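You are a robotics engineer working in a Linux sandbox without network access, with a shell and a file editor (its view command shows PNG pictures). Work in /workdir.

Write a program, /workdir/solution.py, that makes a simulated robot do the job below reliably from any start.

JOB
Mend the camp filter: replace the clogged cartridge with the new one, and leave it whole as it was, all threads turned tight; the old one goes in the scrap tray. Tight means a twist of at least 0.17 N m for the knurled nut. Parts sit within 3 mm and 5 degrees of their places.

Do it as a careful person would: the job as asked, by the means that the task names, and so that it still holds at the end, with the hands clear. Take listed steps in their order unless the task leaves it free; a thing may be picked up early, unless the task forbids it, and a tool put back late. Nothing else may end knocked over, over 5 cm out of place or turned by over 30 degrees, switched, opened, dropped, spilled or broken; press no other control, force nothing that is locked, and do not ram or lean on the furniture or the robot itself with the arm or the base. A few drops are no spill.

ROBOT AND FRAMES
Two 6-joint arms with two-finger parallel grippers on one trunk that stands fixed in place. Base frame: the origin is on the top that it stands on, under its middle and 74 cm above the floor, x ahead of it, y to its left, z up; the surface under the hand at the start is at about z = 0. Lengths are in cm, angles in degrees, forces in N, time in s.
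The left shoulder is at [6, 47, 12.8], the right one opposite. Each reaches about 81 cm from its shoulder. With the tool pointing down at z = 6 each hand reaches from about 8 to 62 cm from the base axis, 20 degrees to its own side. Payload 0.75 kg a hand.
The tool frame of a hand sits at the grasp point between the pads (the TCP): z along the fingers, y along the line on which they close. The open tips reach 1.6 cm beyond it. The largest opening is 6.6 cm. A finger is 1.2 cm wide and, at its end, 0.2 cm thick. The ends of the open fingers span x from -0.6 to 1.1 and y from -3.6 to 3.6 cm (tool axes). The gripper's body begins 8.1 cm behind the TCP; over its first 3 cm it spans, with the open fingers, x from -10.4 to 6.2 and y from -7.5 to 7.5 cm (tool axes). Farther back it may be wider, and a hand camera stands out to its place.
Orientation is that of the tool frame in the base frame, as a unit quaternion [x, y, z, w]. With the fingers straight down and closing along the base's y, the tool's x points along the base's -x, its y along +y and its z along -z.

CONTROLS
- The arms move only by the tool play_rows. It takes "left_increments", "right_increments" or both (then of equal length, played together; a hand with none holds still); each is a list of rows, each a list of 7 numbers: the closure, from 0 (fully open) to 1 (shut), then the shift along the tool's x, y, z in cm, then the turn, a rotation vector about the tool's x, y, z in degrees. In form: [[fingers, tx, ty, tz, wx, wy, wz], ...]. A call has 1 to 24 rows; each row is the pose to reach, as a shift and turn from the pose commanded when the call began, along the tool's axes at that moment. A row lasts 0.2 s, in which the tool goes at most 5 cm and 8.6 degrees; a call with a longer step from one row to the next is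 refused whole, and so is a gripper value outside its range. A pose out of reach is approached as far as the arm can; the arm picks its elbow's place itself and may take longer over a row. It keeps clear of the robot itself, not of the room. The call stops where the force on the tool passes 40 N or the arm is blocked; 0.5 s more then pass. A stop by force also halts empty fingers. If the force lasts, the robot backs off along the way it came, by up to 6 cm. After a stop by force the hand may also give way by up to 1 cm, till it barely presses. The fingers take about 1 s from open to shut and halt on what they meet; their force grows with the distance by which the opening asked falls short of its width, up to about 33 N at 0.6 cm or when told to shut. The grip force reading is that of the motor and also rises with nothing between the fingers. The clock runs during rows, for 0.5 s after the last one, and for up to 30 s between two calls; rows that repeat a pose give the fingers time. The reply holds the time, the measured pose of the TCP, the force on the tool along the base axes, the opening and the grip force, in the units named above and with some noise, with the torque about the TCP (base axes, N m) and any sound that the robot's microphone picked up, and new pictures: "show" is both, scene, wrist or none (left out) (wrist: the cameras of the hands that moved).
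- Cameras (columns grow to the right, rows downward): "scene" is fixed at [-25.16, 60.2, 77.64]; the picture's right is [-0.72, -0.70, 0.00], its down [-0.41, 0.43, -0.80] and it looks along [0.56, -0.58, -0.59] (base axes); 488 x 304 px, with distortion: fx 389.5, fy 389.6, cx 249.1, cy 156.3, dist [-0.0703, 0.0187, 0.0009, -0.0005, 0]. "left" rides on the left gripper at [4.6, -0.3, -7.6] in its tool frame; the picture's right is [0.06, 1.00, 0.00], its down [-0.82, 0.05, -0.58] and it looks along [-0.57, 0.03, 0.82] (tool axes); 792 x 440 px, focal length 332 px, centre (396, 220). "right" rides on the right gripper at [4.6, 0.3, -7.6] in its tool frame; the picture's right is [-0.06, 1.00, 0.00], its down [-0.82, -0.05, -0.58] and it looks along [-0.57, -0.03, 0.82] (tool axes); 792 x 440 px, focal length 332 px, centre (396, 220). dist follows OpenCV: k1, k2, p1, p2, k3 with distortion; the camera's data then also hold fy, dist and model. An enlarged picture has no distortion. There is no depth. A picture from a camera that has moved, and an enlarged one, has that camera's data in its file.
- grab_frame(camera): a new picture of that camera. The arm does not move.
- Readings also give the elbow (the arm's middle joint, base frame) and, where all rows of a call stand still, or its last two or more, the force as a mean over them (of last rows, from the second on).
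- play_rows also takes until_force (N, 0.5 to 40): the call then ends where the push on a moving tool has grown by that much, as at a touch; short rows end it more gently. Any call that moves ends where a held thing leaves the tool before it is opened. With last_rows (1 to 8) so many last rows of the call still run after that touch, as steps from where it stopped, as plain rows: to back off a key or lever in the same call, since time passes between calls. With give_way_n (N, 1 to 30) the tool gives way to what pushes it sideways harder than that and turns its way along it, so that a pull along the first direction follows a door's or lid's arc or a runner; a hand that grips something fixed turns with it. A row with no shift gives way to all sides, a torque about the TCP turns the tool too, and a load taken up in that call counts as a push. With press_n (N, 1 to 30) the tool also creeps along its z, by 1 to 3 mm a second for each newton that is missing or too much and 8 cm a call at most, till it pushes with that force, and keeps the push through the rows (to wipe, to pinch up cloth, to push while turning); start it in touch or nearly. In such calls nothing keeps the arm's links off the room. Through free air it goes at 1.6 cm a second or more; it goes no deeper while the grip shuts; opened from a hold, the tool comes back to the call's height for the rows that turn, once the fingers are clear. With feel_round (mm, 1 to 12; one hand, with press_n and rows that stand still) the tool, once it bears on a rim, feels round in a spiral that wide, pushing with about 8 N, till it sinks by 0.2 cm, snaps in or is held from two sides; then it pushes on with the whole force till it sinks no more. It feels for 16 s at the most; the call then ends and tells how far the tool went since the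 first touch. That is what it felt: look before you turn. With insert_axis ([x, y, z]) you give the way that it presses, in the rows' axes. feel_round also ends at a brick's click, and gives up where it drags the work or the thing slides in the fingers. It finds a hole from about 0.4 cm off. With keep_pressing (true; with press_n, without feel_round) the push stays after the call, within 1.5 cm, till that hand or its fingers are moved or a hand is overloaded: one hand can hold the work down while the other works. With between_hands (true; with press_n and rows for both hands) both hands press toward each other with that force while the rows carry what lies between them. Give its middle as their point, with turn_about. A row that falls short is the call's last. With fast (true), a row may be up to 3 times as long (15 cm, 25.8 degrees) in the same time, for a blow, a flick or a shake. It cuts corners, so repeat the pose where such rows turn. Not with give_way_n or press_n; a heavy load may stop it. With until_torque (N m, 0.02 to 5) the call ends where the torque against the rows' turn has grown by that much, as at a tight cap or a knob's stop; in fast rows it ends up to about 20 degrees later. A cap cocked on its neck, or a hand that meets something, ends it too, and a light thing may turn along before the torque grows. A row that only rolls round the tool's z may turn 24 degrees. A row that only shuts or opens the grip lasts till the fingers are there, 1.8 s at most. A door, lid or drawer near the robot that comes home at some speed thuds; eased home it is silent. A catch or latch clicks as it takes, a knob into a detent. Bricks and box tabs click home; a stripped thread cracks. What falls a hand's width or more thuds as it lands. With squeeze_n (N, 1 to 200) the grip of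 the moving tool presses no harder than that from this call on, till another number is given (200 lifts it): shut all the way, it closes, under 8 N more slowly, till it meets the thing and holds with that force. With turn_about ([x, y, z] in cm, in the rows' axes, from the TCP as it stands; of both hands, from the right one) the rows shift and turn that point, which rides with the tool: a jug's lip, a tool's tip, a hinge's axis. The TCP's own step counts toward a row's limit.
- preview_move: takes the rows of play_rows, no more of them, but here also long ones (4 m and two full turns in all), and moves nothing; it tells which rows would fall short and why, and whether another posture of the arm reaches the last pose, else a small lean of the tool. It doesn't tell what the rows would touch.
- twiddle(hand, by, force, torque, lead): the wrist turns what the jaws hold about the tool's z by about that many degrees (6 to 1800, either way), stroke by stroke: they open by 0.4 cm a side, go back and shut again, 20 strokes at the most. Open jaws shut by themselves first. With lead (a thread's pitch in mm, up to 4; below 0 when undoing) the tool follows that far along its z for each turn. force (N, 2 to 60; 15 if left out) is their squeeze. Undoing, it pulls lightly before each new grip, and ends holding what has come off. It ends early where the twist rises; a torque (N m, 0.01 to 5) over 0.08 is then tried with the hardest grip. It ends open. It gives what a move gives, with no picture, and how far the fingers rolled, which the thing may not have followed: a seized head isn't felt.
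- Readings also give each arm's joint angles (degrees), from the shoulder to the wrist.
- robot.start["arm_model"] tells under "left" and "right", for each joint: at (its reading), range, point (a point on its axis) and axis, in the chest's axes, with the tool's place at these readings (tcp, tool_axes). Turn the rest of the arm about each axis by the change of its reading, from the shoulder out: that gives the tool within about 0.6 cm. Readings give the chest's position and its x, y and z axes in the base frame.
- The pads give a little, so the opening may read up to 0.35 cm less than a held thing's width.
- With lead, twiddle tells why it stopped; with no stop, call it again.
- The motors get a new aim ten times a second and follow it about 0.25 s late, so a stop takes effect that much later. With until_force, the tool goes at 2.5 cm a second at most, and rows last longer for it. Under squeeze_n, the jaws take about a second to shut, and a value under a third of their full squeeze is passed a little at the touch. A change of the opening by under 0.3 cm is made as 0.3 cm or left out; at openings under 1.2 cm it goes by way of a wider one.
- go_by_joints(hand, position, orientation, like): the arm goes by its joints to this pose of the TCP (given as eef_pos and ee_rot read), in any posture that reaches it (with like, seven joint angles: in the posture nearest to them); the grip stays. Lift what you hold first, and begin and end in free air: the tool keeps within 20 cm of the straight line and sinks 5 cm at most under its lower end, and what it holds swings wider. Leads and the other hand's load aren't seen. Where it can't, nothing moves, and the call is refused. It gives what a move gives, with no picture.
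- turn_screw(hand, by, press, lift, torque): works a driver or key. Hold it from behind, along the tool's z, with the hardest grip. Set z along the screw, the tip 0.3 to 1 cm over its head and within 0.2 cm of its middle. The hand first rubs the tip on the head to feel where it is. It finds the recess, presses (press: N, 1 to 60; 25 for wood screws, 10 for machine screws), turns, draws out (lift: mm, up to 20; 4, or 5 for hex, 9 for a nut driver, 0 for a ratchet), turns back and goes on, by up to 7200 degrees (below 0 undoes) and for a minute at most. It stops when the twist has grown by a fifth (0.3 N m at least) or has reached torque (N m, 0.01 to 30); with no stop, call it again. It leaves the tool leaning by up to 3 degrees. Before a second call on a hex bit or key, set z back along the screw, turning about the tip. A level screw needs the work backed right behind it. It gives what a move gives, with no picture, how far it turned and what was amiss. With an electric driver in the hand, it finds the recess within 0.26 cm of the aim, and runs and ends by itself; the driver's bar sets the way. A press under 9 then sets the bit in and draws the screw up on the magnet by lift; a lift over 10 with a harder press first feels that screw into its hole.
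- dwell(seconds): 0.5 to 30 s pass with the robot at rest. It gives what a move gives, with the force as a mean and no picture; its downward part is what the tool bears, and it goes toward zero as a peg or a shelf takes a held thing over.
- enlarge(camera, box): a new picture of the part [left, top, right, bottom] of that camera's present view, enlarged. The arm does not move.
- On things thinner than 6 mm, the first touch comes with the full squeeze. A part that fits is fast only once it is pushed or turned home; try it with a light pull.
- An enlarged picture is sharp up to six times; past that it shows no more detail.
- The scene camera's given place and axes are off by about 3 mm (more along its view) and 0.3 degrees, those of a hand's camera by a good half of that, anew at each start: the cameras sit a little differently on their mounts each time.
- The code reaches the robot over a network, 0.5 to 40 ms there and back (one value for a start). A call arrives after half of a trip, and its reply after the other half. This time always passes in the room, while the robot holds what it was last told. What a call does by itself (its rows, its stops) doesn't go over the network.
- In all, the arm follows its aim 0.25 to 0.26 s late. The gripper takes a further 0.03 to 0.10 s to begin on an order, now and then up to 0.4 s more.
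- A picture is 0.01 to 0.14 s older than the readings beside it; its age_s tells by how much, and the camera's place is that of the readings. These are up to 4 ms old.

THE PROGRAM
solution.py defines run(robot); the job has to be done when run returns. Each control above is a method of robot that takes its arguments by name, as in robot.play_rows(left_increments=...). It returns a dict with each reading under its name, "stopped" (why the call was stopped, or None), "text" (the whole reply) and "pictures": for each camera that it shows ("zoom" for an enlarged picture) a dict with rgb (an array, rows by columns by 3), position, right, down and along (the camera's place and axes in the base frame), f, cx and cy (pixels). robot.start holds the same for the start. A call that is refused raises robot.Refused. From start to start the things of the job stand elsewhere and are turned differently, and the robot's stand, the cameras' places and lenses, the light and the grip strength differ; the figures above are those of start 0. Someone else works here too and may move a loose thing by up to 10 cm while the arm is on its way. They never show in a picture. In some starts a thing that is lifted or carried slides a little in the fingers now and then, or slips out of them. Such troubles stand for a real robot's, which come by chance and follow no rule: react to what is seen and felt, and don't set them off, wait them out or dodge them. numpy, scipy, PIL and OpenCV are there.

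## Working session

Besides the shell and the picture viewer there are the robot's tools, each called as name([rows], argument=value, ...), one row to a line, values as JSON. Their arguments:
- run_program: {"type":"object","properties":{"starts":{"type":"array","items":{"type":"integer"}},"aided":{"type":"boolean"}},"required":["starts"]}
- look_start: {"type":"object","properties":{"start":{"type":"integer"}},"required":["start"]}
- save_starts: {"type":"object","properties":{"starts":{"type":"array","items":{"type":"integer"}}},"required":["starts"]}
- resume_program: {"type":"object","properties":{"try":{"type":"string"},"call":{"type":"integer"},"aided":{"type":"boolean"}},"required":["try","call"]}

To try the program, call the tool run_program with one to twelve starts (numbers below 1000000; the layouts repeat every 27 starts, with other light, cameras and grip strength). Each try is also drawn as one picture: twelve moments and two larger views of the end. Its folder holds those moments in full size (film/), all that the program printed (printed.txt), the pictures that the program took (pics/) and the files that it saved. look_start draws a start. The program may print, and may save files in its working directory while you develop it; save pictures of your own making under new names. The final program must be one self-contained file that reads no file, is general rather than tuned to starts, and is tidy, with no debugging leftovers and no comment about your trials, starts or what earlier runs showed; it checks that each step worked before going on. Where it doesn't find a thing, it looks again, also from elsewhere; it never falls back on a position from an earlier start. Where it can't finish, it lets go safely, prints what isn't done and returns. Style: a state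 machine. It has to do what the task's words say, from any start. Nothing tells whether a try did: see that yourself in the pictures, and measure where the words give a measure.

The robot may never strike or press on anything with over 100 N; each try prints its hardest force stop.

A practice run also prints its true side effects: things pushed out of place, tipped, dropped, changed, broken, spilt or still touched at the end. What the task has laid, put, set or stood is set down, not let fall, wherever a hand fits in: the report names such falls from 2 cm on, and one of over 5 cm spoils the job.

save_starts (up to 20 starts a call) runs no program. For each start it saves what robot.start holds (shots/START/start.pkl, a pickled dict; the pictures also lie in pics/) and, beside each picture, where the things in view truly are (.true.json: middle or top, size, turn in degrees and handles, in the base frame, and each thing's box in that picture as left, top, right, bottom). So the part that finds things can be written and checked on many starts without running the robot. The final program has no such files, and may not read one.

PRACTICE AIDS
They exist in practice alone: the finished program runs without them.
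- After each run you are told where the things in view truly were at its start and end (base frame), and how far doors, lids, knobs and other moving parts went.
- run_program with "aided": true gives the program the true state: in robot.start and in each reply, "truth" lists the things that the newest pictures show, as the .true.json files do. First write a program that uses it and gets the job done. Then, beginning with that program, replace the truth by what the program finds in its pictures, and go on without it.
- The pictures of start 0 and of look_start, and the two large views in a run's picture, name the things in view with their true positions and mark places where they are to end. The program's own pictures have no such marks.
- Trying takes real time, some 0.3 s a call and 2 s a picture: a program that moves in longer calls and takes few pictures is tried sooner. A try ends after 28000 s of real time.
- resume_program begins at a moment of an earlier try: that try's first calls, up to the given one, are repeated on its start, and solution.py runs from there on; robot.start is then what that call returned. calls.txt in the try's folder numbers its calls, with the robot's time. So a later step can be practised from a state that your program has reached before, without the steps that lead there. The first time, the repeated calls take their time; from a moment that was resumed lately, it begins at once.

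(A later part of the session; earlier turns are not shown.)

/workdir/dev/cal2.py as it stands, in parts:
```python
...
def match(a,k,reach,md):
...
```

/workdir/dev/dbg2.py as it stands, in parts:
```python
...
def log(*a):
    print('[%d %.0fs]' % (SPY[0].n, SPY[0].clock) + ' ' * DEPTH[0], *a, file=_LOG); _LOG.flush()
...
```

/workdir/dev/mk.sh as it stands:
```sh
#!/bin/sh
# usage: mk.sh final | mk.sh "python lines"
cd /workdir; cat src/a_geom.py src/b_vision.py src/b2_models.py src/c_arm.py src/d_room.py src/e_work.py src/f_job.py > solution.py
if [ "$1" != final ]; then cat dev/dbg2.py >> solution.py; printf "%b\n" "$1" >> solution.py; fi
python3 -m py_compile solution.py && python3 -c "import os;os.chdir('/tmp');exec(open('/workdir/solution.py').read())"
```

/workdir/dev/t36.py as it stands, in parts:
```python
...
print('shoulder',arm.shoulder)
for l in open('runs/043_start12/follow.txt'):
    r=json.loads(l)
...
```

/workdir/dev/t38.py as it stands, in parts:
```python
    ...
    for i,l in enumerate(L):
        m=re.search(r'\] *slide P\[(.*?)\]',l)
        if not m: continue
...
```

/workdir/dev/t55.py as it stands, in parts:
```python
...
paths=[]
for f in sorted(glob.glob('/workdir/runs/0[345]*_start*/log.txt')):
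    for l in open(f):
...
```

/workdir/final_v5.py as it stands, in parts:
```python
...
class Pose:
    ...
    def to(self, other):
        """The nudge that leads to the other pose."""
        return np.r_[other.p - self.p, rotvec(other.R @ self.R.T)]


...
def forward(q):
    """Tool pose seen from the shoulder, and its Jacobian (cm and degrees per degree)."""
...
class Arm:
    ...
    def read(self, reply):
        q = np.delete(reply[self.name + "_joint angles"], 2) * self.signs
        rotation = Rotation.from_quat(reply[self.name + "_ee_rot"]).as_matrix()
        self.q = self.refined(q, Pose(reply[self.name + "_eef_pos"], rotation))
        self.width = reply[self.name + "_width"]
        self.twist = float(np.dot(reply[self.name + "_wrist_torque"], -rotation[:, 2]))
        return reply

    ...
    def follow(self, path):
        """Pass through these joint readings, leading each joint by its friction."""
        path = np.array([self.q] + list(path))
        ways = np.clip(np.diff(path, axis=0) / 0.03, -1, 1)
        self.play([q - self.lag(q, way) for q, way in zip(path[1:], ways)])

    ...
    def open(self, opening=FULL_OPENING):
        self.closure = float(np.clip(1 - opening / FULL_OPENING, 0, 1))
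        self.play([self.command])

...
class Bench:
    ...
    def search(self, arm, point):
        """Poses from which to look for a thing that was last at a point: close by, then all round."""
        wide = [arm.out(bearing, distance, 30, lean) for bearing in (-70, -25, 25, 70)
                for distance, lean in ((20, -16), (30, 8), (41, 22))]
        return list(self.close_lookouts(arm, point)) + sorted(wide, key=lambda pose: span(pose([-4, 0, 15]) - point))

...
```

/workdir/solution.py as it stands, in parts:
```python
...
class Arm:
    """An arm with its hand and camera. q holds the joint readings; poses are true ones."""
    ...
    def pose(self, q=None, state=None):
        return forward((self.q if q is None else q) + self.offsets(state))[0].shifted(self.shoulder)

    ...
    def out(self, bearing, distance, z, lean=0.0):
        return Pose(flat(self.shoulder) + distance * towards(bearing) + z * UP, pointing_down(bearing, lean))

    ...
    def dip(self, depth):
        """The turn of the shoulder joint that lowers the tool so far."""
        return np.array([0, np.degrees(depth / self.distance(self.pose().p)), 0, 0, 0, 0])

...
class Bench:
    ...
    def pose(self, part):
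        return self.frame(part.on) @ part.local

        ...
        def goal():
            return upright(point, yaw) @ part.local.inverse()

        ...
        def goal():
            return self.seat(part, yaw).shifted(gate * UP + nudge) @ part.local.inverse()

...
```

View /tmp/m.png

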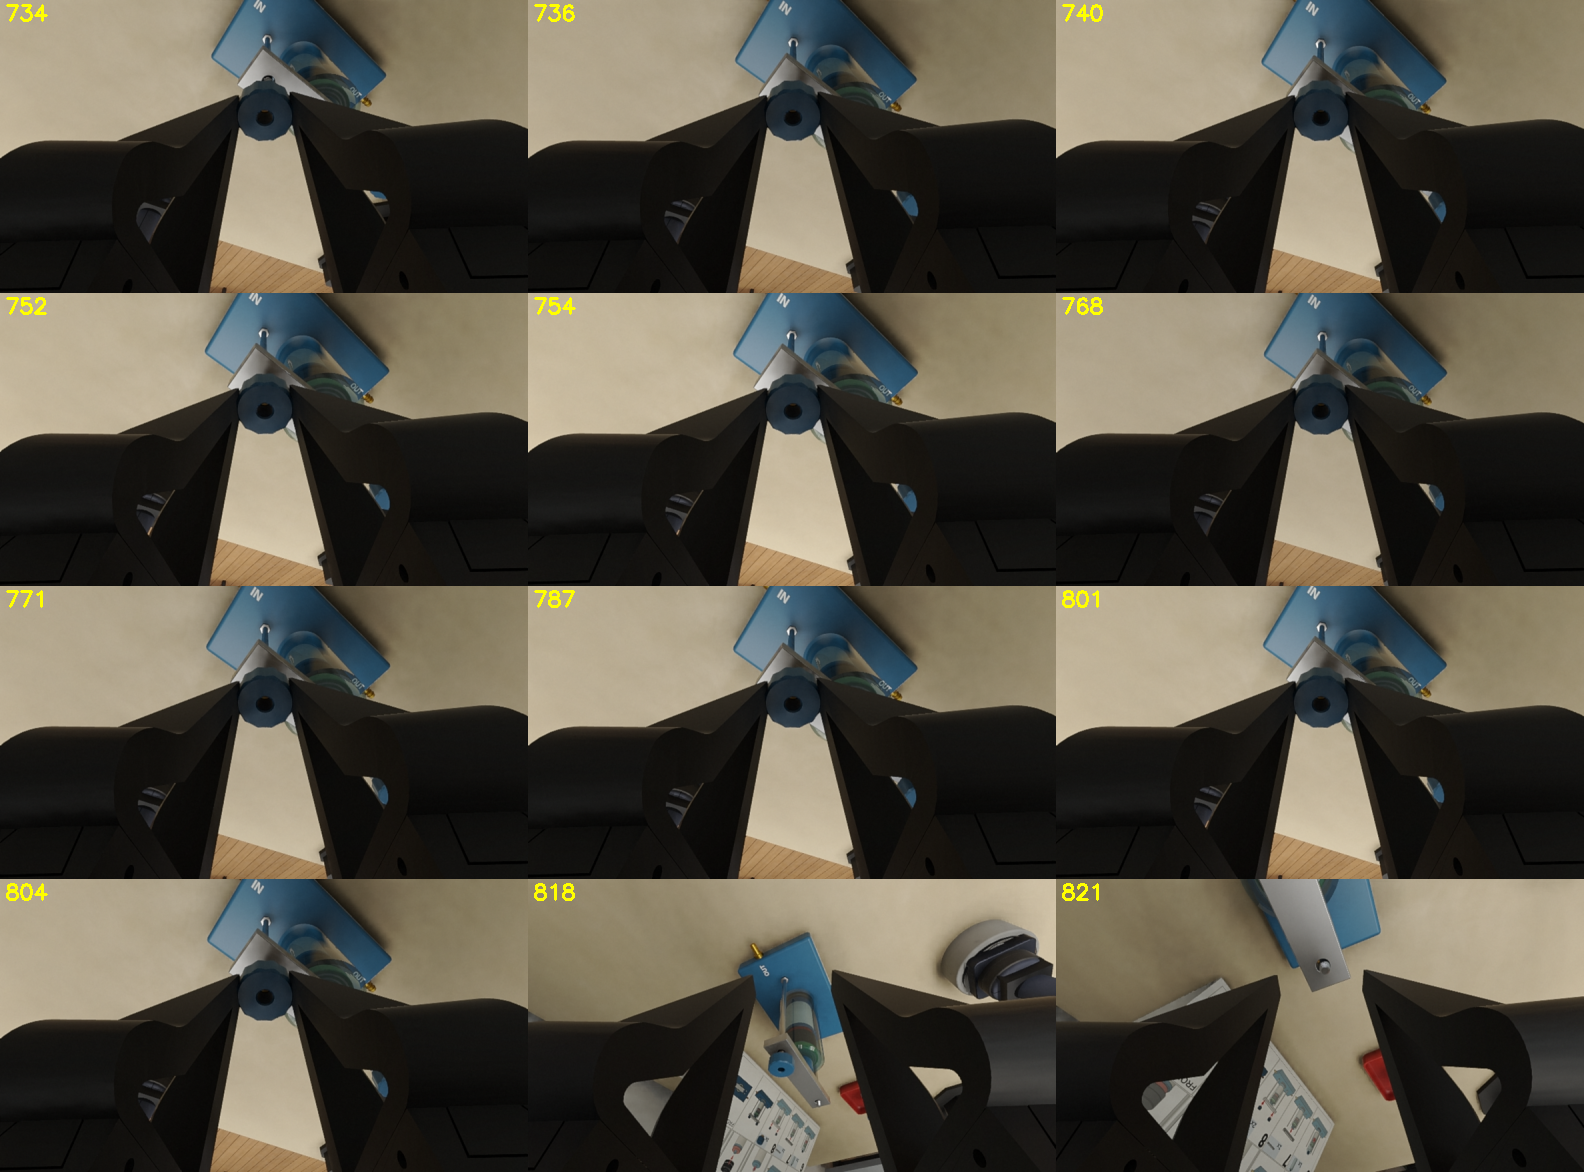

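View /tmp/m2.png

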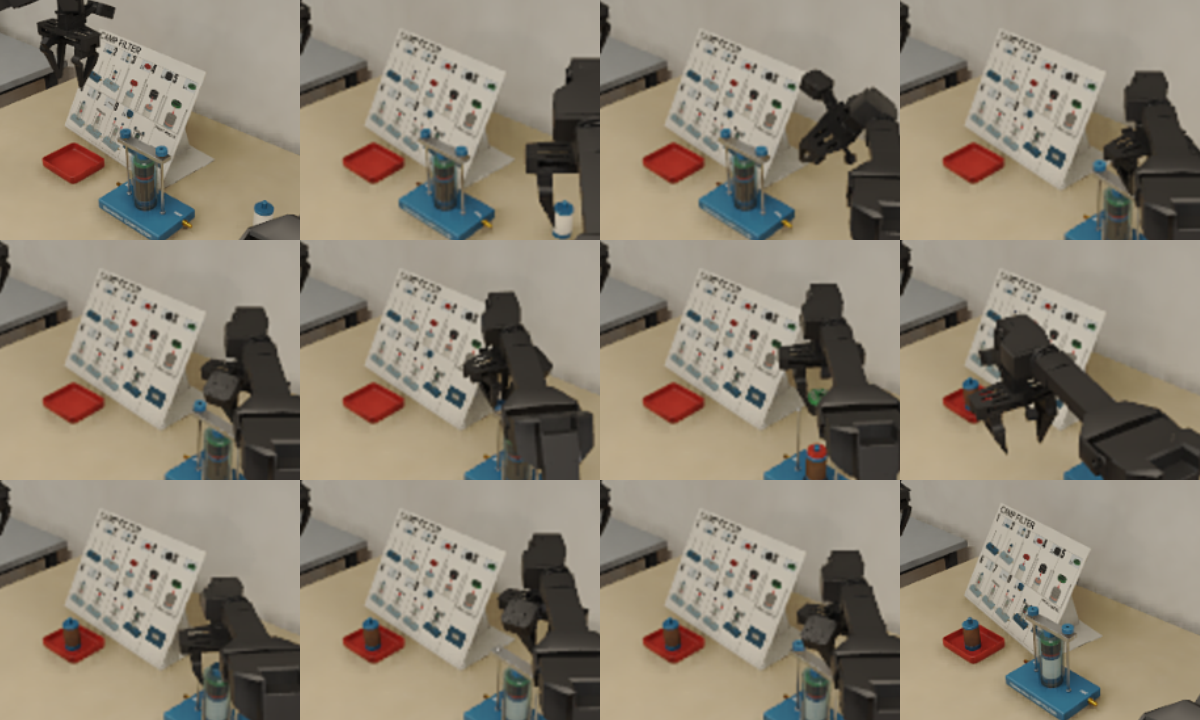

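```bash
cd /workdir && for r in 047_start209 040_start101 040_start110 047_start119 047_start113; do echo == $r; [ -f runs/$r/log.txt ] && sed -n '/STATE put_back/,$p' runs/$r/log.txt | cut -c1-110; grep -m1 "STATE make_room" -B2 runs/$r/log.txt | head -1 | cut -c1-100;  done; cat > dev/x14.py <<'E'

_trim = Arm.trim
def trim(arm, goal, point, within, hovers=False):
    _play = arm.play; out = []
    def play(commands, **k):
        _play(commands, **k); out.append(arm.q[3:] - commands[-1][3:])
        q = arm.q + hovers * arm.dip(arm.pose().p[2] - goal.p[2]); out.append((goal(point) - arm.pose(q)(point))[:2])
    arm.play = play
    try: _trim(arm, goal, point, within, hovers)
    finally: del arm.play
    log('trim', len(out) // 2, 'q', np.round(arm.q), 'dz %.2f' % (arm.pose().p[2] - goal.p[2]), *out)
Arm.trim = trim
E
dev/mk.sh "STOP_AT='run_nuts_down'" && cat dev/x14.py >> solution.py
```

```text
== 047_start209
== 040_start101
[47 50s] spot scrap tray True as 0 90 [37.7  31.94  0.53] true [38.0, 32.0, 1.3] tilt 0 err [-0.3  -
== 040_start110
[888 1132s] == STATE put_back 22:43:39
[888 1132s] slide P[33.08  4.88  0.  ]
[888 1132s]  view_filter
[892 1137s]   filter r True 158/0.91 F [ 33.78 -11.79] 88.0 err [1.48 0.01] 0.0 tilt 0 [-0.01  0.35 -0.63  0.1
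[896 1144s]  filter r True 124/0.76 F [ 33.81 -11.73] 88.3 err [1.51 0.07] 0.3 tilt 0 [-0.04  0.52 -0.44 -0.02
[898 1145s]  filter r True 72/0.95 F [ 33.82 -11.71] 88.4 err [1.52 0.09] 0.4 tilt 0 [-0.03  0.64 -0.49  0.   
[904 1158s]  view_filter
[907 1162s]   filter r True 194/0.95 F [34.37  4.25] 88.2 err [ 1.57 -0.05] -0.8 tilt 0 [ 0.03  0.35 -0.56  0.
[47 49s] spot scrap tray True as 0 90 [33.36 31.9   0.52] true [33.0, 32.0, 1.3] tilt 0 err [ 0.36 -
== 047_start119
[830 1088s] == STATE put_back 01:55:09
[830 1088s] slide P[22.43 -5.11  0.  ]
[47 50s] spot scrap tray True as 0 89 [23.66 21.97 -0.07] true [23.0, 22.0, 1.3] tilt 0 err [ 0.66 -
== 047_start113
[802 1032s] == STATE put_back 01:55:01
[802 1032s] slide P[ 36.75 -10.18   0.  ]
[802 1032s]  view_filter
[805 1036s]   filter r True 162/0.90 F [ 36.69 -14.02] 85.8 err [-0.01 -0.12] -0.2 tilt 0 [-0.33  0.74 -0.96 -
[810 1044s]  filter r True 124/0.75 F [ 36.65 -14.04] 86.0 err [-0.05 -0.14] -0.0 tilt 0 [-0.34  0.86 -0.83 -0
[812 1046s]  filter r False 35/0.48 F [ 36.65 -14.04] 86.0 err [-0.05 -0.14] -0.0 tilt 0 [-0.34  0.86 -0.83 -0
[817 1053s]  view_filter
[820 1058s]   filter r True 215/0.91 F [ 37.01 -10.74] 88.3 err [ 0.11 -0.14] -0.7 tilt 0 [-0.34  0.81 -0.97 -
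[47 52s] spot scrap tray True as 0 90 [37.62 16.78  0.25] true [38.0, 17.0, 1.3] tilt 0 err [-0.38 -
grep: runs/047_start209/log.txt: No such file or directory
```

run_program(starts=[423,425], aided=true)

```text
start 423: the program ran to its end; ended at 876 s after 677 calls; force stops 0; side effects: wf base was pushed out of place; picture: runs/062_start423/film.png
truly, at the start (base frame, cm): new cartridge middle [17.1, -7.7, 4.3], turned -5.0 degrees; carbon block middle [27.0, 0.0, 13.2], turned -90.0 degrees; strainer disc middle [27.0, 0.0, 14.5], turned -90.0 degrees; filter dome middle [27.0, 0.0, 10.0], turned -90.0 degrees; yoke bar middle [27.0, 0.0, 17.5], turned -90.0 degrees; knurled nut middle [27.0, 5.2, 18.8], turned -90.0 degrees; knurled nut middle [27.0, -5.2, 18.8], turned -90.0 degrees; clogged cartridge middle [27.0, 0.0, 8.1], turned -90.0 degrees; scrap top [28.0, 27.0, 0.4], turned -90.0 degrees; scrap tray middle [28.0, 27.0, 1.3], turned -90.0 degrees; filter leaflet middle [55.8, 16.3, 13.3], turned -95.0 degrees; filter base middle [27.0, 0.0, 9.4], turned -90.0 degrees
truly, at the end (base frame, cm): new cartridge middle [27.6, -9.4, 8.1], turned -28.0 degrees; carbon block middle [27.6, -9.5, 13.2], turned -94.0 degrees; strainer disc middle [27.6, -9.4, 14.5], turned -95.0 degrees; filter dome middle [27.6, -9.5, 10.0], turned -94.0 degrees; yoke bar middle [27.5, -9.4, 17.5], turned -94.0 degrees; knurled nut middle [27.9, -4.2, 19.4], turned -154.0 degrees; knurled nut middle [27.2, -14.6, 19.4], turned -154.0 degrees; clogged cartridge middle [28.0, 27.1, 4.7], turned -15.0 degrees; scrap top [28.0, 27.0, 0.4], turned -90.0 degrees; filter base middle [27.6, -9.4, 9.4], turned -94.0 degrees; filter leaflet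 middle [55.8, 16.3, 13.3], turned -95.0 degrees; scrap tray middle [28.0, 27.0, 1.3], turned -90.0 degrees
calls 677 clock 875.6

start 425: the program ran to its end; ended at 848 s after 668 calls; force stops 0; side effects: wf base was pushed out of place; picture: runs/062_start425/film.png
truly, at the start (base frame, cm): new cartridge middle [48.8, -18.1, 4.3], turned -131.0 degrees; carbon block middle [37.0, 5.0, 13.2], turned -90.0 degrees; strainer disc middle [37.0, 5.0, 14.5], turned -90.0 degrees; filter dome middle [37.0, 5.0, 10.0], turned -90.0 degrees; yoke bar middle [37.0, 5.0, 17.5], turned -90.0 degrees; knurled nut middle [37.0, 10.2, 18.8], turned -90.0 degrees; knurled nut middle [37.0, -0.2, 18.8], turned -90.0 degrees; clogged cartridge middle [37.0, 5.0, 8.1], turned -90.0 degrees; scrap top [38.0, 32.0, 0.4], turned -90.0 degrees; filter base middle [37.0, 5.0, 9.4], turned -90.0 degrees; scrap tray middle [38.0, 32.0, 1.3], turned -90.0 degrees; filter leaflet middle [56.7, 28.3, 13.3], turned -95.0 degrees
truly, at the end (base frame, cm): new cartridge middle [36.9, -14.7, 8.1], turned -117.0 degrees; carbon block middle [37.0, -14.6, 13.2], turned -95.0 degrees; strainer disc middle [37.0, -14.6, 14.5], turned -95.0 degrees; filter dome middle [36.9, -14.7, 10.0], turned -97.0 degrees; yoke bar middle [36.9, -14.8, 17.5], turned -95.0 degrees; knurled nut middle [37.4, -9.6, 19.4], turned -165.0 degrees; knurled nut middle [36.4, -20.0, 19.4], turned -176.0 degrees; clogged cartridge middle [38.0, 33.0, 4.7], turned -36.0 degrees; scrap top [38.0, 32.0, 0.4], turned -90.0 degrees; filter base middle [36.9, -14.8, 9.4], turned -95.0 degrees; scrap tray middle [38.0, 32.0, 1.3], turned -90.0 degrees; filter leaflet middle [56.7, 28.3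, 13.3], turned -95.0 degrees
calls 668 clock 847.9
```

```bash
cd /workdir && cp final_v5.py solution.py; sed -n '/STATE start_nuts/,$p' runs/062_start423/log.txt | cut -c1-250 | head -90
```

```text
[603 776s] == STATE start_nuts 12:21:05
[603 776s] take r near nut
[603 776s]  find r near nut
[607 780s]   sees near nut True 45/1.00 [ 11.22 -17.62   0.2 ] tilt [-0.  0.] true [10.5, -17.6, 0.9] tilt 0 err [ 0.72 -0.02  0.15]
[607 780s]  close_on r near nut 79.90 0.00
[611 784s]   sees near nut True 133/0.84 [ 11.25 -17.61   0.18] tilt [-0.  0.] true [10.5, -17.6, 0.9] tilt 0 err [ 0.75 -0.01  0.13]
[613 786s]   sees near nut True 160/0.85 [ 11.27 -17.6    0.11] tilt [-0.  0.] true [10.5, -17.6, 0.9] tilt 0 err [ 0.77 -0.    0.06]
[615 789s]   trim 1 q [ 80.   3. 129.  -0.  49.  -2.] dz 0.04 [-0.12  0.06  0.07] [-0.02  0.01]
[615 789s]   settled [ 0.02 -0.01  0.04] [-0.32 -0.18  0.02]
[616 791s]   shut 2.24 19.5 F [1.2, 0.6, 0.0]
[618 792s]  sees near nut True 114/0.87 [-0.08  0.04  2.23] tilt [-0.13 -0.02] true [10.6, -17.5, 2.0] tilt 0 err [0.79 0.   0.08]
[619 794s] start_nut near nut
[620 794s]  sees near nut True 104/0.79 [-0.08  0.04  2.24] tilt [-0.23 -0.14] true [10.9, -17.6, 21.9] tilt 0 err [0.7  0.03 0.1 ]
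[623 801s]  filter r True 59/1.00 F [28.05 -9.2 ] 87.0 err [ 0.85 -0.  ] 0.0 tilt 0 [-0.38  0.33 -0.32  0.09 -1.21  2.02 -0.15 -0.07 -0.02 -0.04 -0.02 -0.11 -0.14]
[623 801s]  sees near nut True 94/0.71 [-0.11  0.05  2.25] tilt [-0.28 -0.31] true [26.9, -14.3, 21.6] tilt 0 err [ 0.92 -0.04  0.02]
[623 801s]  line_up near nut 206.28 0.75 [0. 0. 0.]
[625 802s]   filter r True 67/1.00 F [28.05 -9.21] 87.0 err [ 0.85 -0.01] 0.0 tilt 0 [-0.36  0.34 -0.34  0.11 -1.21  2.01 -0.15 -0.07 -0.02 -0.04 -0.02 -0.12 -0.19]
[625 802s]   sees near nut True 107/0.81 [-0.11  0.05  2.26] tilt [-0.26 -0.22] true [27.0, -14.2, 20.2] tilt 0 err [ 0.85 -0.09  0.08]
[627 805s]   trim 1 q [  57.    5.   86.   -0.   89. -152.] dz 0.54 [-0.    0.01 -0.13] [-0.    0.03]
[627 805s]   settled [-0.02 -0.05  0.19] [ 0.06 -0.19  0.11]
[628 805s]   filter r True 68/1.00 F [28.05 -9.2 ] 87.0 err [ 0.85 -0.  ] -0.0 tilt 0 [-0.37  0.34 -0.37  0.09 -1.21  2.01 -0.15 -0.07 -0.02 -0.04 -0.02 -0.12 -0.24]
[628 805s]   sees near nut True 112/0.85 [-0.11  0.05  2.25] tilt [-0.64 -0.6 ] true [27.0, -14.4, 20.1] tilt 1 err [ 0.89 -0.01  0.05]
[630 809s]   trim 2 q [  57.    5.   86.   -0.   89. -152.] dz 0.66 [ 0.07 -0.09  0.16] [0.07 0.01] [-0.    0.14 -0.03] [-0.01 -0.01]
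[631 811s]  nod 1.11 -> 0.69 z 20.98 F [-4.8, -9.0, 4.0]
[632 813s]  roll 70 q6 -82.5 lag 0.6 twist 0.09 2.18 F [-7.3, -14.1, 4.3]
[634 815s]  nod -0.50 -> 0.01 z 20.93 F [10.6, 15.1, -2.8]
[636 819s]  roll 230 q6 147.1 lag 0.5 twist 0.01 2.15 F [-0.8, 0.6, -8.4]
[638 820s] == STATE start_nuts 12:21:53
[638 820s] take r far nut
[638 820s]  find r far nut
[642 827s]   sees far nut True 45/1.00 [ 39.92 -25.91   0.2 ] tilt [0. 0.] true [39.3, -25.7, 0.9] tilt 0 err [ 0.62 -0.21  0.15]
[642 827s]  close_on r far nut 31.88 0.00
[646 832s]   sees far nut True 149/0.93 [ 39.96 -25.94   0.1 ] tilt [-0. -0.] true [39.3, -25.7, 0.9] tilt 0 err [ 0.66 -0.24  0.05]
[648 833s]   sees far nut True 172/0.91 [ 39.98 -25.91   0.08] tilt [ 0. -0.] true [39.3, -25.7, 0.9] tilt 0 err [ 0.68 -0.21  0.03]
[650 836s]   trim 1 q [ 32.  18. 106.  -0.  57.  -2.] dz 0.03 [-0.11  0.04  0.1 ] [-0.02  0.04]
[650 836s]   settled [ 0.02 -0.04  0.03] [-0.32 -0.13 -0.06]
[651 838s]   shut 2.31 18.8 F [3.2, 2.2, -0.8]
[653 839s]  sees far nut True 115/0.85 [0.01 0.05 2.23] tilt [-0.21 -0.  ] true [39.3, -25.8, 2.0] tilt 0 err [ 0.73 -0.18  0.08]
[654 841s] start_nut far nut
[655 841s]  sees far nut True 111/0.82 [-0.    0.05  2.25] tilt [-0.15  0.1 ] true [39.3, -25.9, 21.7] tilt 0 err [ 0.71 -0.13  0.1 ]
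[659 852s]  filter r True 169/0.93 F [28.25 -9.38] 86.1 err [0.75 0.02] 0.1 tilt 0 [-0.2   0.26 -0.34  0.14 -1.19  2.24 -0.15 -0.07 -0.02 -0.04 -0.02 -0.11  0.1 ]
[659 852s]  sees far nut True 78/0.58 [-0.02  0.04  2.26] tilt [-0.18 -0.41] true [27.6, -3.9, 21.7] tilt 0 err [0.77 0.01 0.05]
[659 852s]  line_up far nut 212.55 0.75 [0. 0. 0.]
[661 854s]   filter r True 178/0.95 F [28.25 -9.4 ] 86.1 err [ 0.75 -0.  ] 0.1 tilt 0 [-0.18  0.26 -0.34  0.12 -1.17  2.25 -0.15 -0.07 -0.02 -0.04 -0.02 -0.11  0.04]
[661 854s]   sees far nut True 91/0.67 [-0.01  0.04  2.25] tilt [-0.46 -0.69] true [28.0, -4.2, 20.4] tilt 1 err [ 0.78 -0.02  0.02]
[663 856s]   nod 0.14 -> 0.36 z 21.13 F [-8.8, -15.6, -7.6]
[664 857s]   nod -0.45 -> -0.81 z 21.93 F [10.2, 18.0, 5.3]
[665 859s]   nod 0.89 -> 0.90 z 21.03 F [-4.0, -5.6, 2.2]
[666 860s]   nod -0.33 -> -0.61 z 21.65 F [8.6, 15.7, 4.3]
[667 862s]   trim 1 q [  62.   24.   58.   -0.   97. -153.] dz 0.63 [-0.08 -0.11  0.04] [-0.03  0.  ]
[667 862s]   settled [ 0.02 -0.04  0.28] [ 0.9  -1.1  -0.05]
[668 862s]   filter r True 179/0.94 F [28.25 -9.42] 86.1 err [ 0.65 -0.02] 0.1 tilt 0 [-0.13  0.27 -0.32  0.11 -1.16  2.27 -0.15 -0.08 -0.02 -0.04 -0.03 -0.12  0.04]
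[668 862s]   sees far nut True 99/0.74 [0.09 0.07 2.36] tilt [-1.43 -1.4 ] true [28.1, -4.2, 20.0] tilt 1 err [0.69 0.01 0.11]
[669 864s]   trim 1 q [  62.   24.   58.   -0.   97. -153.] dz 0.49 [-0.02 -0.18 -0.12] [ 0.02 -0.01]
[670 866s]  nod 0.94 -> 0.50 z 21.09 F [-7.8, -14.0, -0.4]
[671 868s]  roll 70 q6 -83.2 lag 0.5 twist 0.10 2.15 F [-3.0, -6.3, 3.9]
[673 870s]  nod -0.50 -> 0.00 z 21.07 F [9.4, 18.8, -2.7]
[675 874s]  roll 230 q6 146.4 lag 0.6 twist 0.05 2.15 F [6.8, 12.2, 8.0]
[677 876s] == STATE start_nuts 12:22:55
[677 876s] == STATE run_nuts_down 12:22:55
```

```bash
cd /workdir; cat > /tmp/push.py <<'E'
import json, glob, os, re
os.chdir('/tmp'); exec(open('/workdir/final_v5.py').read())
np.set_printoptions(precision=2, suppress=True, linewidth=200)
for d in sorted(glob.glob('/workdir/runs/0[345]*_start*')):
    if not os.path.exists(d+'/log.txt') or not os.path.exists(d+'/follow.txt'): continue
    t=open(d+'/log.txt').read()
    if 'STATE put_back' not in t: continue
    t=t[t.index('STATE put_back')-20:]; L=t.split('\n')
    views=[int(re.match(r'\[(\d+)',l)[1]) for l in L if 'view_filter' in l]
    if len(views)<2: continue
    home=re.search(r'slide P\[(.*?)\]',t)[1]; Fs=re.findall(r'True \S+ F \[(.*?)\] (\S+)',t)
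    fol=[json.loads(l) for l in open(d+'/follow.txt')]
    mv=[f for f in fol if f[2]=='move' and f[0]<=views[1]][-2]
    P=[forward(np.array(q))[0] for q in (mv[4],mv[6],mv[8])]
    print(d[14:],'home',home,'before',Fs[0],'after',Fs[-1],'hand way',(P[1].p-P[0].p)[:2],'miss',P[1].to(P[2]))
E
python3 /tmp/push.py; grep -c "trim 5" runs/062_start42*/log.txt; grep "trim [345]" runs/062_start42*/log.txt | cut -c14-260
```

```text
runs/062_start423/log.txt:0
runs/062_start425/log.txt:1
t423/log.txt:[586 752s]   trim 3 q [ 60.  15.  73.  -0.  92. -29.] dz 0.88 [ 0.03 -0.2  -0.23] [-0.06 -0.07] [-0.09  0.22 -0.07] [0.02 0.07] [-0.07  0.14 -0.13] [0.03 0.02]
t425/log.txt:[621 783s]   trim 4 q [  41.    9.   81.    1.   90. -146.] dz 0.47 [ 0.04  0.04 -0.  ] [0.01 0.07] [-0.12 -0.25 -0.1 ] [-0.07 -0.06] [-0.1  -0.13  0.12] [ 0.   -0.07] [-0.05  0.02 -0.01] [-0.    0.01]
t425/log.txt:[645 817s]   trim 5 q [ 27.  -0. 133.   2.  48.   3.] dz 0.04 [-0.04 -0.11  0.13] [-0.07 -0.03] [-0.02 -0.06 -0.07] [-0.05  0.05] [-0.24 -0.09  0.28] [-0.01 -0.07] [-0.17  0.11  0.13] [-0.02  0.08] [ 0.13  0.04 -0.09] [-0.02  0.03]Traceback (most recent call last):
  File "/tmp/push.py", line 13, in <module>
    mv=[f for f in fol if f[2]=='move' and f[0]<=views[1]][-2]
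       ~~~~~~~~~~~~~~~~~~~~~~~~~~~~~~~~~~~~~~~~~~~~~~~~~~~^^^^
IndexError: list index out of range
```

```bash
cd /workdir; ls; cmp solution.py final_v5.py && echo same; wc -l src/*.py; cat dev/mk.sh; cat src/c_arm.py
```

```text
__pycache__
dev
final_v1.py
final_v2.py
final_v3.py
final_v4.py
final_v5.py
pics
runs
shots
solution.py
src
src_bak1
src_bak2
src_bak3
src_bak4
src_bak5
src_bak6
src_bak7
src_bak8
src_bak9
src_old
start0
same
  166 src/a_geom.py
  185 src/b2_models.py
  367 src/b_vision.py
  345 src/c_arm.py
  104 src/d_room.py
  593 src/e_work.py
  362 src/f_job.py
 2122 total
#!/bin/sh
# usage: mk.sh final | mk.sh "python lines"
cd /workdir; cat src/a_geom.py src/b_vision.py src/b2_models.py src/c_arm.py src/d_room.py src/e_work.py src/f_job.py > solution.py
if [ "$1" != final ]; then cat dev/dbg2.py >> solution.py; printf "%b\n" "$1" >> solution.py; fi
python3 -m py_compile solution.py && python3 -c "import os;os.chdir('/tmp');exec(open('/workdir/solution.py').read())"


# ---------------------------------------------------------------- what the readings are off by, and where the filter is

class Belief:
    """A Kalman filter that every picture of the fingers or of the filter refines.

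    For each arm it holds six joint offsets, the camera's shift and turn on its mount, and the play of the last joint;
    last come the filter's x, y and yaw.
    """

    def __init__(self):
        arm = [1.5, 1, 1.5, 3, 3, 3, 0.25, 0.25, 0.25, 0.2, 0.2, 0.2, 1]
        self.state = np.zeros(29)
        self.doubt = np.diag(np.square(arm + arm + [0, 0, 0]))

    def filter(self, state=None):
        x, y, yaw = (self.state if state is None else state)[26:]
        return upright([x, y, 0], yaw)

    def loosen(self, first, spread):
        k = first + np.arange(len(spread))
        self.doubt[k, k] += np.square(spread)

    def forget(self, k, spread):
        self.state[k] = self.doubt[k] = self.doubt[:, k] = 0
        self.loosen(k, [spread])

    def filter_moved(self, shift, spin, to=None):
        self.loosen(26, [shift, shift, spin])
        if to is not None:
            self.state[26:] = *to.p[:2], to.yaw

    def learn(self, view, edges, seems, blockers=(), search=0, upper=()):
        """Fit the edges of a known thing, with those high up on it; seems(state) is where it would seem to be.

        Tells whether that worked; None if too little of the thing is in sight to say.
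        """
        expected = seems(self.state)
        H = np.array([expected.to(seems(self.state + 0.01 * e)) / 0.01 for e in np.eye(29)]).T
        spread = H @ self.doubt @ H.T + np.diag([0.01] * 3 + [0.03] * 3) ** 2
        sight = locate(view, edges, expected, spread, blockers, search, reaches=(10, 6, 4, 2.5, 2))
        if upper:
            starts = best_lean(view, upper, sight.pose, blockers, 6 if search > 30 else 2), expected
            sight = max((locate(view, edges + upper, expected, spread, blockers, start=start) for start in starts),
                        key=lambda each: each.matched)
        change = expected.to(sight.pose)
        if not sight.sure or sight.share < 0.55 or change @ np.linalg.solve(spread, change) > 40:
            return False if sight.expected > 70 else None
        gain = self.doubt @ H.T @ np.linalg.inv(spread)
        remaining = np.linalg.inv(np.linalg.inv(spread) + sight.information)
        self.state = self.state + gain @ change
        self.doubt = self.doubt - gain @ (spread - remaining) @ gain.T
        return True


# ---------------------------------------------------------------- one arm

SAFE_LEVEL = 21.0
SHAKE = (0.9, -0.7, 0.55, -0.4, 0.25, -0.12, 0)


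class Arm:
    """An arm with its hand and camera. q holds the joint readings; poses are true ones."""

    def __init__(self, robot, name, belief):
        self.robot, self.name, self.belief = robot, name, belief
        start = robot.start
        self.first = 0 if name == "right" else 13
        self.signs = np.array([1, 1, 1, 1, 1, 1] if name == "right" else [-1, 1, 1, -1, 1, -1])
        self.shoulder = np.add(start["chest position"], start["arm_model"][name]["point"][1])
        self.read(start)
        reading = forward(self.q)[0].shifted(self.shoulder)
        self.mount = reading.inverse() @ View(start["pictures"][name]).camera
        self.command = self.q - self.lag(self.q, 0)
        self.closure, self.gain, self.last_fix, self.relative_calls = 0.0, 1.0, self.q, 0

    # readings and poses

    def read(self, reply):
        q = np.delete(reply[self.name + "_joint angles"], 2) * self.signs
        rotation = Rotation.from_quat(reply[self.name + "_ee_rot"]).as_matrix()
        self.q = self.refined(q, Pose(reply[self.name + "_eef_pos"], rotation))
        self.width = reply[self.name + "_width"]
        self.twist = float(np.dot(reply[self.name + "_wrist_torque"], -rotation[:, 2]))
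        return reply

    def refined(self, q, reading):
        """Joint angles near q that agree with a read tool pose, which has finer steps than they."""
        pose, J = forward(q)
        weights = np.array([1 / 0.015] * 3 + [1 / 0.07] * 3)
        J, miss = J.T * weights, pose.shifted(self.shoulder).to(reading) * weights
        return q + np.linalg.solve(J @ J.T + np.eye(6) / 0.05 ** 2, J @ miss)

    def errors(self, state=None):
        return (self.belief.state if state is None else state)[self.first:self.first + 13]

    def offsets(self, state=None):
        errors = self.errors(state)
        return errors[:6] + np.eye(6)[5] * errors[12]

    def lens(self, state=None):
        return self.mount.nudged(self.errors(state)[6:12])

    def pose(self, q=None, state=None):
        return forward((self.q if q is None else q) + self.offsets(state))[0].shifted(self.shoulder)

    def camera(self, q=None, state=None):
        return self.pose(q, state) @ self.lens(state)

    def joints(self, pose):
        """The readings at which the tool truly has this pose; None if it is out of reach."""
        q = inverse(pose.shifted(-self.shoulder))
        if q is None:
            return None
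        q = q - self.offsets()
        return q if np.all((q > JOINT_LOW) & (q < JOINT_HIGH)) else None

    def reach(self, pose):
        """The readings for this pose, with the hand leaning outwards as far as it must to get there."""
        sideways = towards(self.bearing(pose.p) + 90)
        for lean in np.arange(0, 50, 0.5):
            q = self.joints(Pose(pose.p, turn(-lean * sideways) @ pose.R))
            if q is not None:
                return q
        raise Trouble(f"the {self.name} arm cannot reach {np.round(pose.p)}")

    def bearing(self, point):
        return heading(point - self.shoulder)

    def distance(self, point):
        return span(point - self.shoulder)

    def out(self, bearing, distance, z, lean=0.0):
        return Pose(flat(self.shoulder) + distance * towards(bearing) + z * UP, pointing_down(bearing, lean))

    # pictures

    def look(self):
        view = View(self.robot.grab_frame(camera=self.name)["pictures"][self.name], self.gain)
        self.q = self.refined(self.q, view.camera @ self.mount.inverse())
        self.belief.forget(self.first + 12, 1)
        return self.placed(view)

    def zoom(self, view, point, reach):
        """An enlarged part of the present view that shows so many cm round a point."""
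        size = np.array(view.image.shape[1::-1])
        half = np.minimum(reach * view.scale(point), size / 2 - 1)
        middle = np.clip(view.project(point), half, size - half)
        box = [int(v) for v in np.r_[middle - half, middle + half]]
        return self.placed(View(self.robot.enlarge(camera=self.name, box=box)["pictures"]["zoom"], self.gain))

    def placed(self, view):
        view.q, view.camera = self.q, self.camera()
        view.hidden = view.cover([self.pose()(cloud) for cloud in finger_clouds(self.width)])
        return view

    def learn_from_fingers(self, view):
        camera, hidden, view.hidden = self.camera(), view.hidden, 0 * view.hidden
        self.belief.learn(view, finger_edges(self.width), lambda state: camera @ self.lens(state).inverse(), search=24)
        view.camera, view.hidden = self.camera(), hidden

    def learn_from_filter(self, view, upper, blockers, search):
        moved = min(np.abs(self.q - self.last_fix)[:5].max() / 30, 1) + 0.05
        self.belief.loosen(self.first, [0.08 * np.sqrt(moved)] * 6)
        self.last_fix = self.q
        worked = self.belief.learn(
            view, BASE.edges, lambda state: view.camera @ self.camera(state=state).inverse() @ self.belief.filter(state),
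            blockers, search, upper)
        view.camera = self.camera()
        return worked

    # motion

    @staticmethod
    def lag(q, way):
        """How far the joints rest off their command, by gravity and by friction against the way they went."""
        pose = forward(q)[0]
        out = span(pose.p - HAND * pose.axis)
        sag = np.array([0, 0.028 * out + 0.1, 0.33, 0, 0.05, 0])
        return sag - way * np.array([0.15, 0.3 + 0.019 * out, 0.42, 0.22, 0.25, 0.2])

    def send(self, steps, command, **options):
        """One call of rows. Tells why it was stopped, if it was."""
        rows = [[float(v) for v in (self.closure, *step)] for step in steps]
        stopped = self.read(self.robot.play_rows(**{self.name + "_increments": rows}, **options))["stopped"]
        self.command = self.q.copy() if stopped else command
        self.relative_calls += 1
        return stopped

    def play(self, commands, **options):
        """Send joint commands as rows, in as many calls as they need."""
        path = [self.command]
        for command in commands:
            step = (command - path[-1]) @ np.stack([forward(path[-1])[1].T, forward(command)[1].T])
            parts = int(max(np.linalg.norm(step[:, :3], axis=1).max() / 4.5, np.linalg.norm(step[:, 3:], axis=1).max() / 8))
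            path += list(np.linspace(path[-1], command, parts + 2)[1:])
        for first in range(1, len(path), 24):
            origin, batch = forward(self.command)[0].inverse(), path[first:first + 24]
            steps = [Pose().to(origin @ forward(command)[0]) for command in batch]
            stopped = self.send(steps, batch[-1], **options)
            if stopped:
                raise Trouble(f"the {self.name} arm was stopped: {stopped}")

    def follow(self, path):
        """Pass through these joint readings, leading each joint by its friction."""
        path = np.array([self.q] + list(path))
        ways = np.clip(np.diff(path, axis=0) / 0.03, -1, 1)
        self.play([q - self.lag(q, way) for q, way in zip(path[1:], ways)])

    @staticmethod
    def shares(count):
        """Even steps from 0 to 1, the last one short."""
        count = int(count) + 2
        return np.r_[np.arange(1, count) / (count - 0.7), 1]

    def move(self, goal, speed=2.5):
        """Go straight to a pose, at so many cm a row."""
        start = self.pose()
        step = start.to(goal)
        rows = max(np.linalg.norm(step[:3]) / speed, np.linalg.norm(step[3:]) / 6)
        self.follow([self.reach(start.nudged(step * share)) for share in self.shares(rows)])

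    def sweep(self, goal):
        """Swing to a pose joint by joint, never lower than the two ends."""
        start, end = self.pose(), self.reach(goal)
        path = []
        for share in self.shares(max(np.linalg.norm(goal.p - start.p) / 3.2, np.abs(end - self.q).max() / 7)):
            pose = self.pose(self.q + share * (end - self.q))
            path.append(self.reach(pose.raised(start.p[2] + share * (goal.p[2] - start.p[2]) - pose.p[2])))
        self.follow(path)
        if np.linalg.norm(self.pose().p - goal.p) > 3:
            raise Trouble(f"the {self.name} arm did not get to {np.round(goal.p)}")

    def rise(self, hang=FINGERTIP):
        """Go straight up till what hangs so far under the TCP is above the filter."""
        pose = self.pose()
        if pose.p[2] < SAFE_LEVEL + hang - 0.4:
            self.move(pose.raised(SAFE_LEVEL + hang - pose.p[2]))

    def travel(self, goal, hang=FINGERTIP):
        """Go up, across and down to a pose."""
        over = goal.raised(max(SAFE_LEVEL + hang - goal.p[2], 0))
        self.rise(hang)
        if self.relative_calls > 20:
            self.take_command()
        self.sweep(over)
        if over.p[2] > goal.p[2]:
            self.move(goal)

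    def rest(self, hang=FINGERTIP):
        home = self.out(0, 24, 32)
        if np.linalg.norm(home.p - self.pose().p) > 2:
            self.travel(home, hang)

    def wrist_turn(self, q, point, by):
        """The turns of the three wrist joints that shift a point of the tool by x and y and turn it by a yaw."""
        pose, J = forward(q + self.offsets())
        shift = J[:3, 3:] + np.radians(np.cross(J[3:, 3:].T, pose.R @ point)).T
        return np.clip(np.linalg.solve(np.vstack([shift[:2], J[5, 3:]]), by), -2.5, 2.5)

    def trim(self, goal, point, within, hovers=False):
        """Bring a point of the tool over its goal with the light wrist joints, shaking off their friction.

        If the tool hovers, it is aimed such that a dip of the arm takes it there.
        """
        at_rest = self.q - self.lag(self.q, 0)
        for _ in range(5):
            q = self.q + hovers * self.dip(self.pose().p[2] - goal.p[2])
            miss = np.r_[(goal(point) - self.pose(q)(point))[:2], self.pose(q).to(goal)[5]]
            if span(miss) < within and abs(miss[2]) < 8 * within:
                break
            wrist = self.q[3:] + self.wrist_turn(q, point, miss)
            self.play([np.r_[at_rest[:3], wrist + shake] for shake in SHAKE])

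    def settle(self, goal, point=np.zeros(3), hover=0.0, within=0.1):
        """Bring a point of the tool to its place in a pose close by, or to so many cm over that."""
        def miss():
            return self.pose(self.q + self.dip(hover)).to(goal)

        for _ in range(2):
            if span(miss()) > 0.3 or np.linalg.norm(miss()[3:]) > 1:
                self.follow([self.reach(goal) - self.dip(hover)])
        if abs(miss()[2]) > 1.3:
            raise Trouble(f"the {self.name} hand is held up on its way to {np.round(goal.p)}")
        lead = 0.0
        for _ in range(4):
            if abs(miss()[2]) < 0.13:
                break
            depth = lead - miss()[2]
            lead = np.clip(depth - self.nod(depth), -0.3, 0.3)
        self.trim(goal, point, within, hover > 0)

    def dip(self, depth):
        """The turn of the shoulder joint that lowers the tool so far."""
        return np.array([0, np.degrees(depth / self.distance(self.pose().p)), 0, 0, 0, 0])

    def nod(self, depth):
        """Lower or raise the tool by the shoulder joint alone; tells how far it really went."""
        height, dip = self.pose().p[2], self.dip(depth)
        self.follow([self.q + dip * share for share in self.shares(abs(depth) / 0.25)])
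        return height - self.pose().p[2]

    def sinks(self, depth):
        """Lower the tool so far in light steps; tells whether nothing stopped it on the way."""
        level = self.pose().p[2] - depth
        while self.pose().p[2] > level:
            if self.nod(0.45) < 0.13:
                self.relax()
                return False
        return True

    def worm(self, depth, sway, point):
        """Lower the tool slowly while the wrist sways a point of it to and fro, in one direction after the other."""
        start, steps = self.q, np.linspace(0, 1, 48)[1:]
        strokes = sway * (0.4 + 0.6 * steps) * np.sin(14 * np.pi * steps)
        shifts = [stroke * towards(450 * step) for step, stroke in zip(steps, strokes)]
        self.follow([start + self.dip(depth * step) + np.r_[0, 0, 0, self.wrist_turn(start, point, shift)]
                     for step, shift in zip(steps, shifts)])

    def relax(self):
        self.follow([self.q])

    def roll(self, by, speed=22, **options):
        """Turn the hand about its own axis. Tells why it was stopped, if it was."""
        count = int(abs(by) / speed) + 1
        steps = [[0, 0, 0, 0, 0, by * (k + 1) / count] for k in range(count)]
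        return self.send(steps, self.command + [0, 0, 0, 0, 0, by], **options)

    def open(self, opening=FULL_OPENING):
        self.closure = float(np.clip(1 - opening / FULL_OPENING, 0, 1))
        self.play([self.command])

    def shut(self, squeeze):
        self.closure = 1.0
        self.play([self.command], squeeze_n=squeeze)

    def take_command(self):
        """Make the command a known one, in free air: over many relative rows it creeps."""
        command = self.q - self.lag(self.q, 0)
        pose = forward(command)[0].shifted(self.shoulder)
        self.read(self.robot.go_by_joints(hand=self.name, position=pose.p.tolist(),
                                          orientation=Rotation.from_matrix(pose.R).as_quat().tolist(),
                                          like=np.insert(command * self.signs, 2, 0).tolist()))
        self.command, self.relative_calls = command, 0
```

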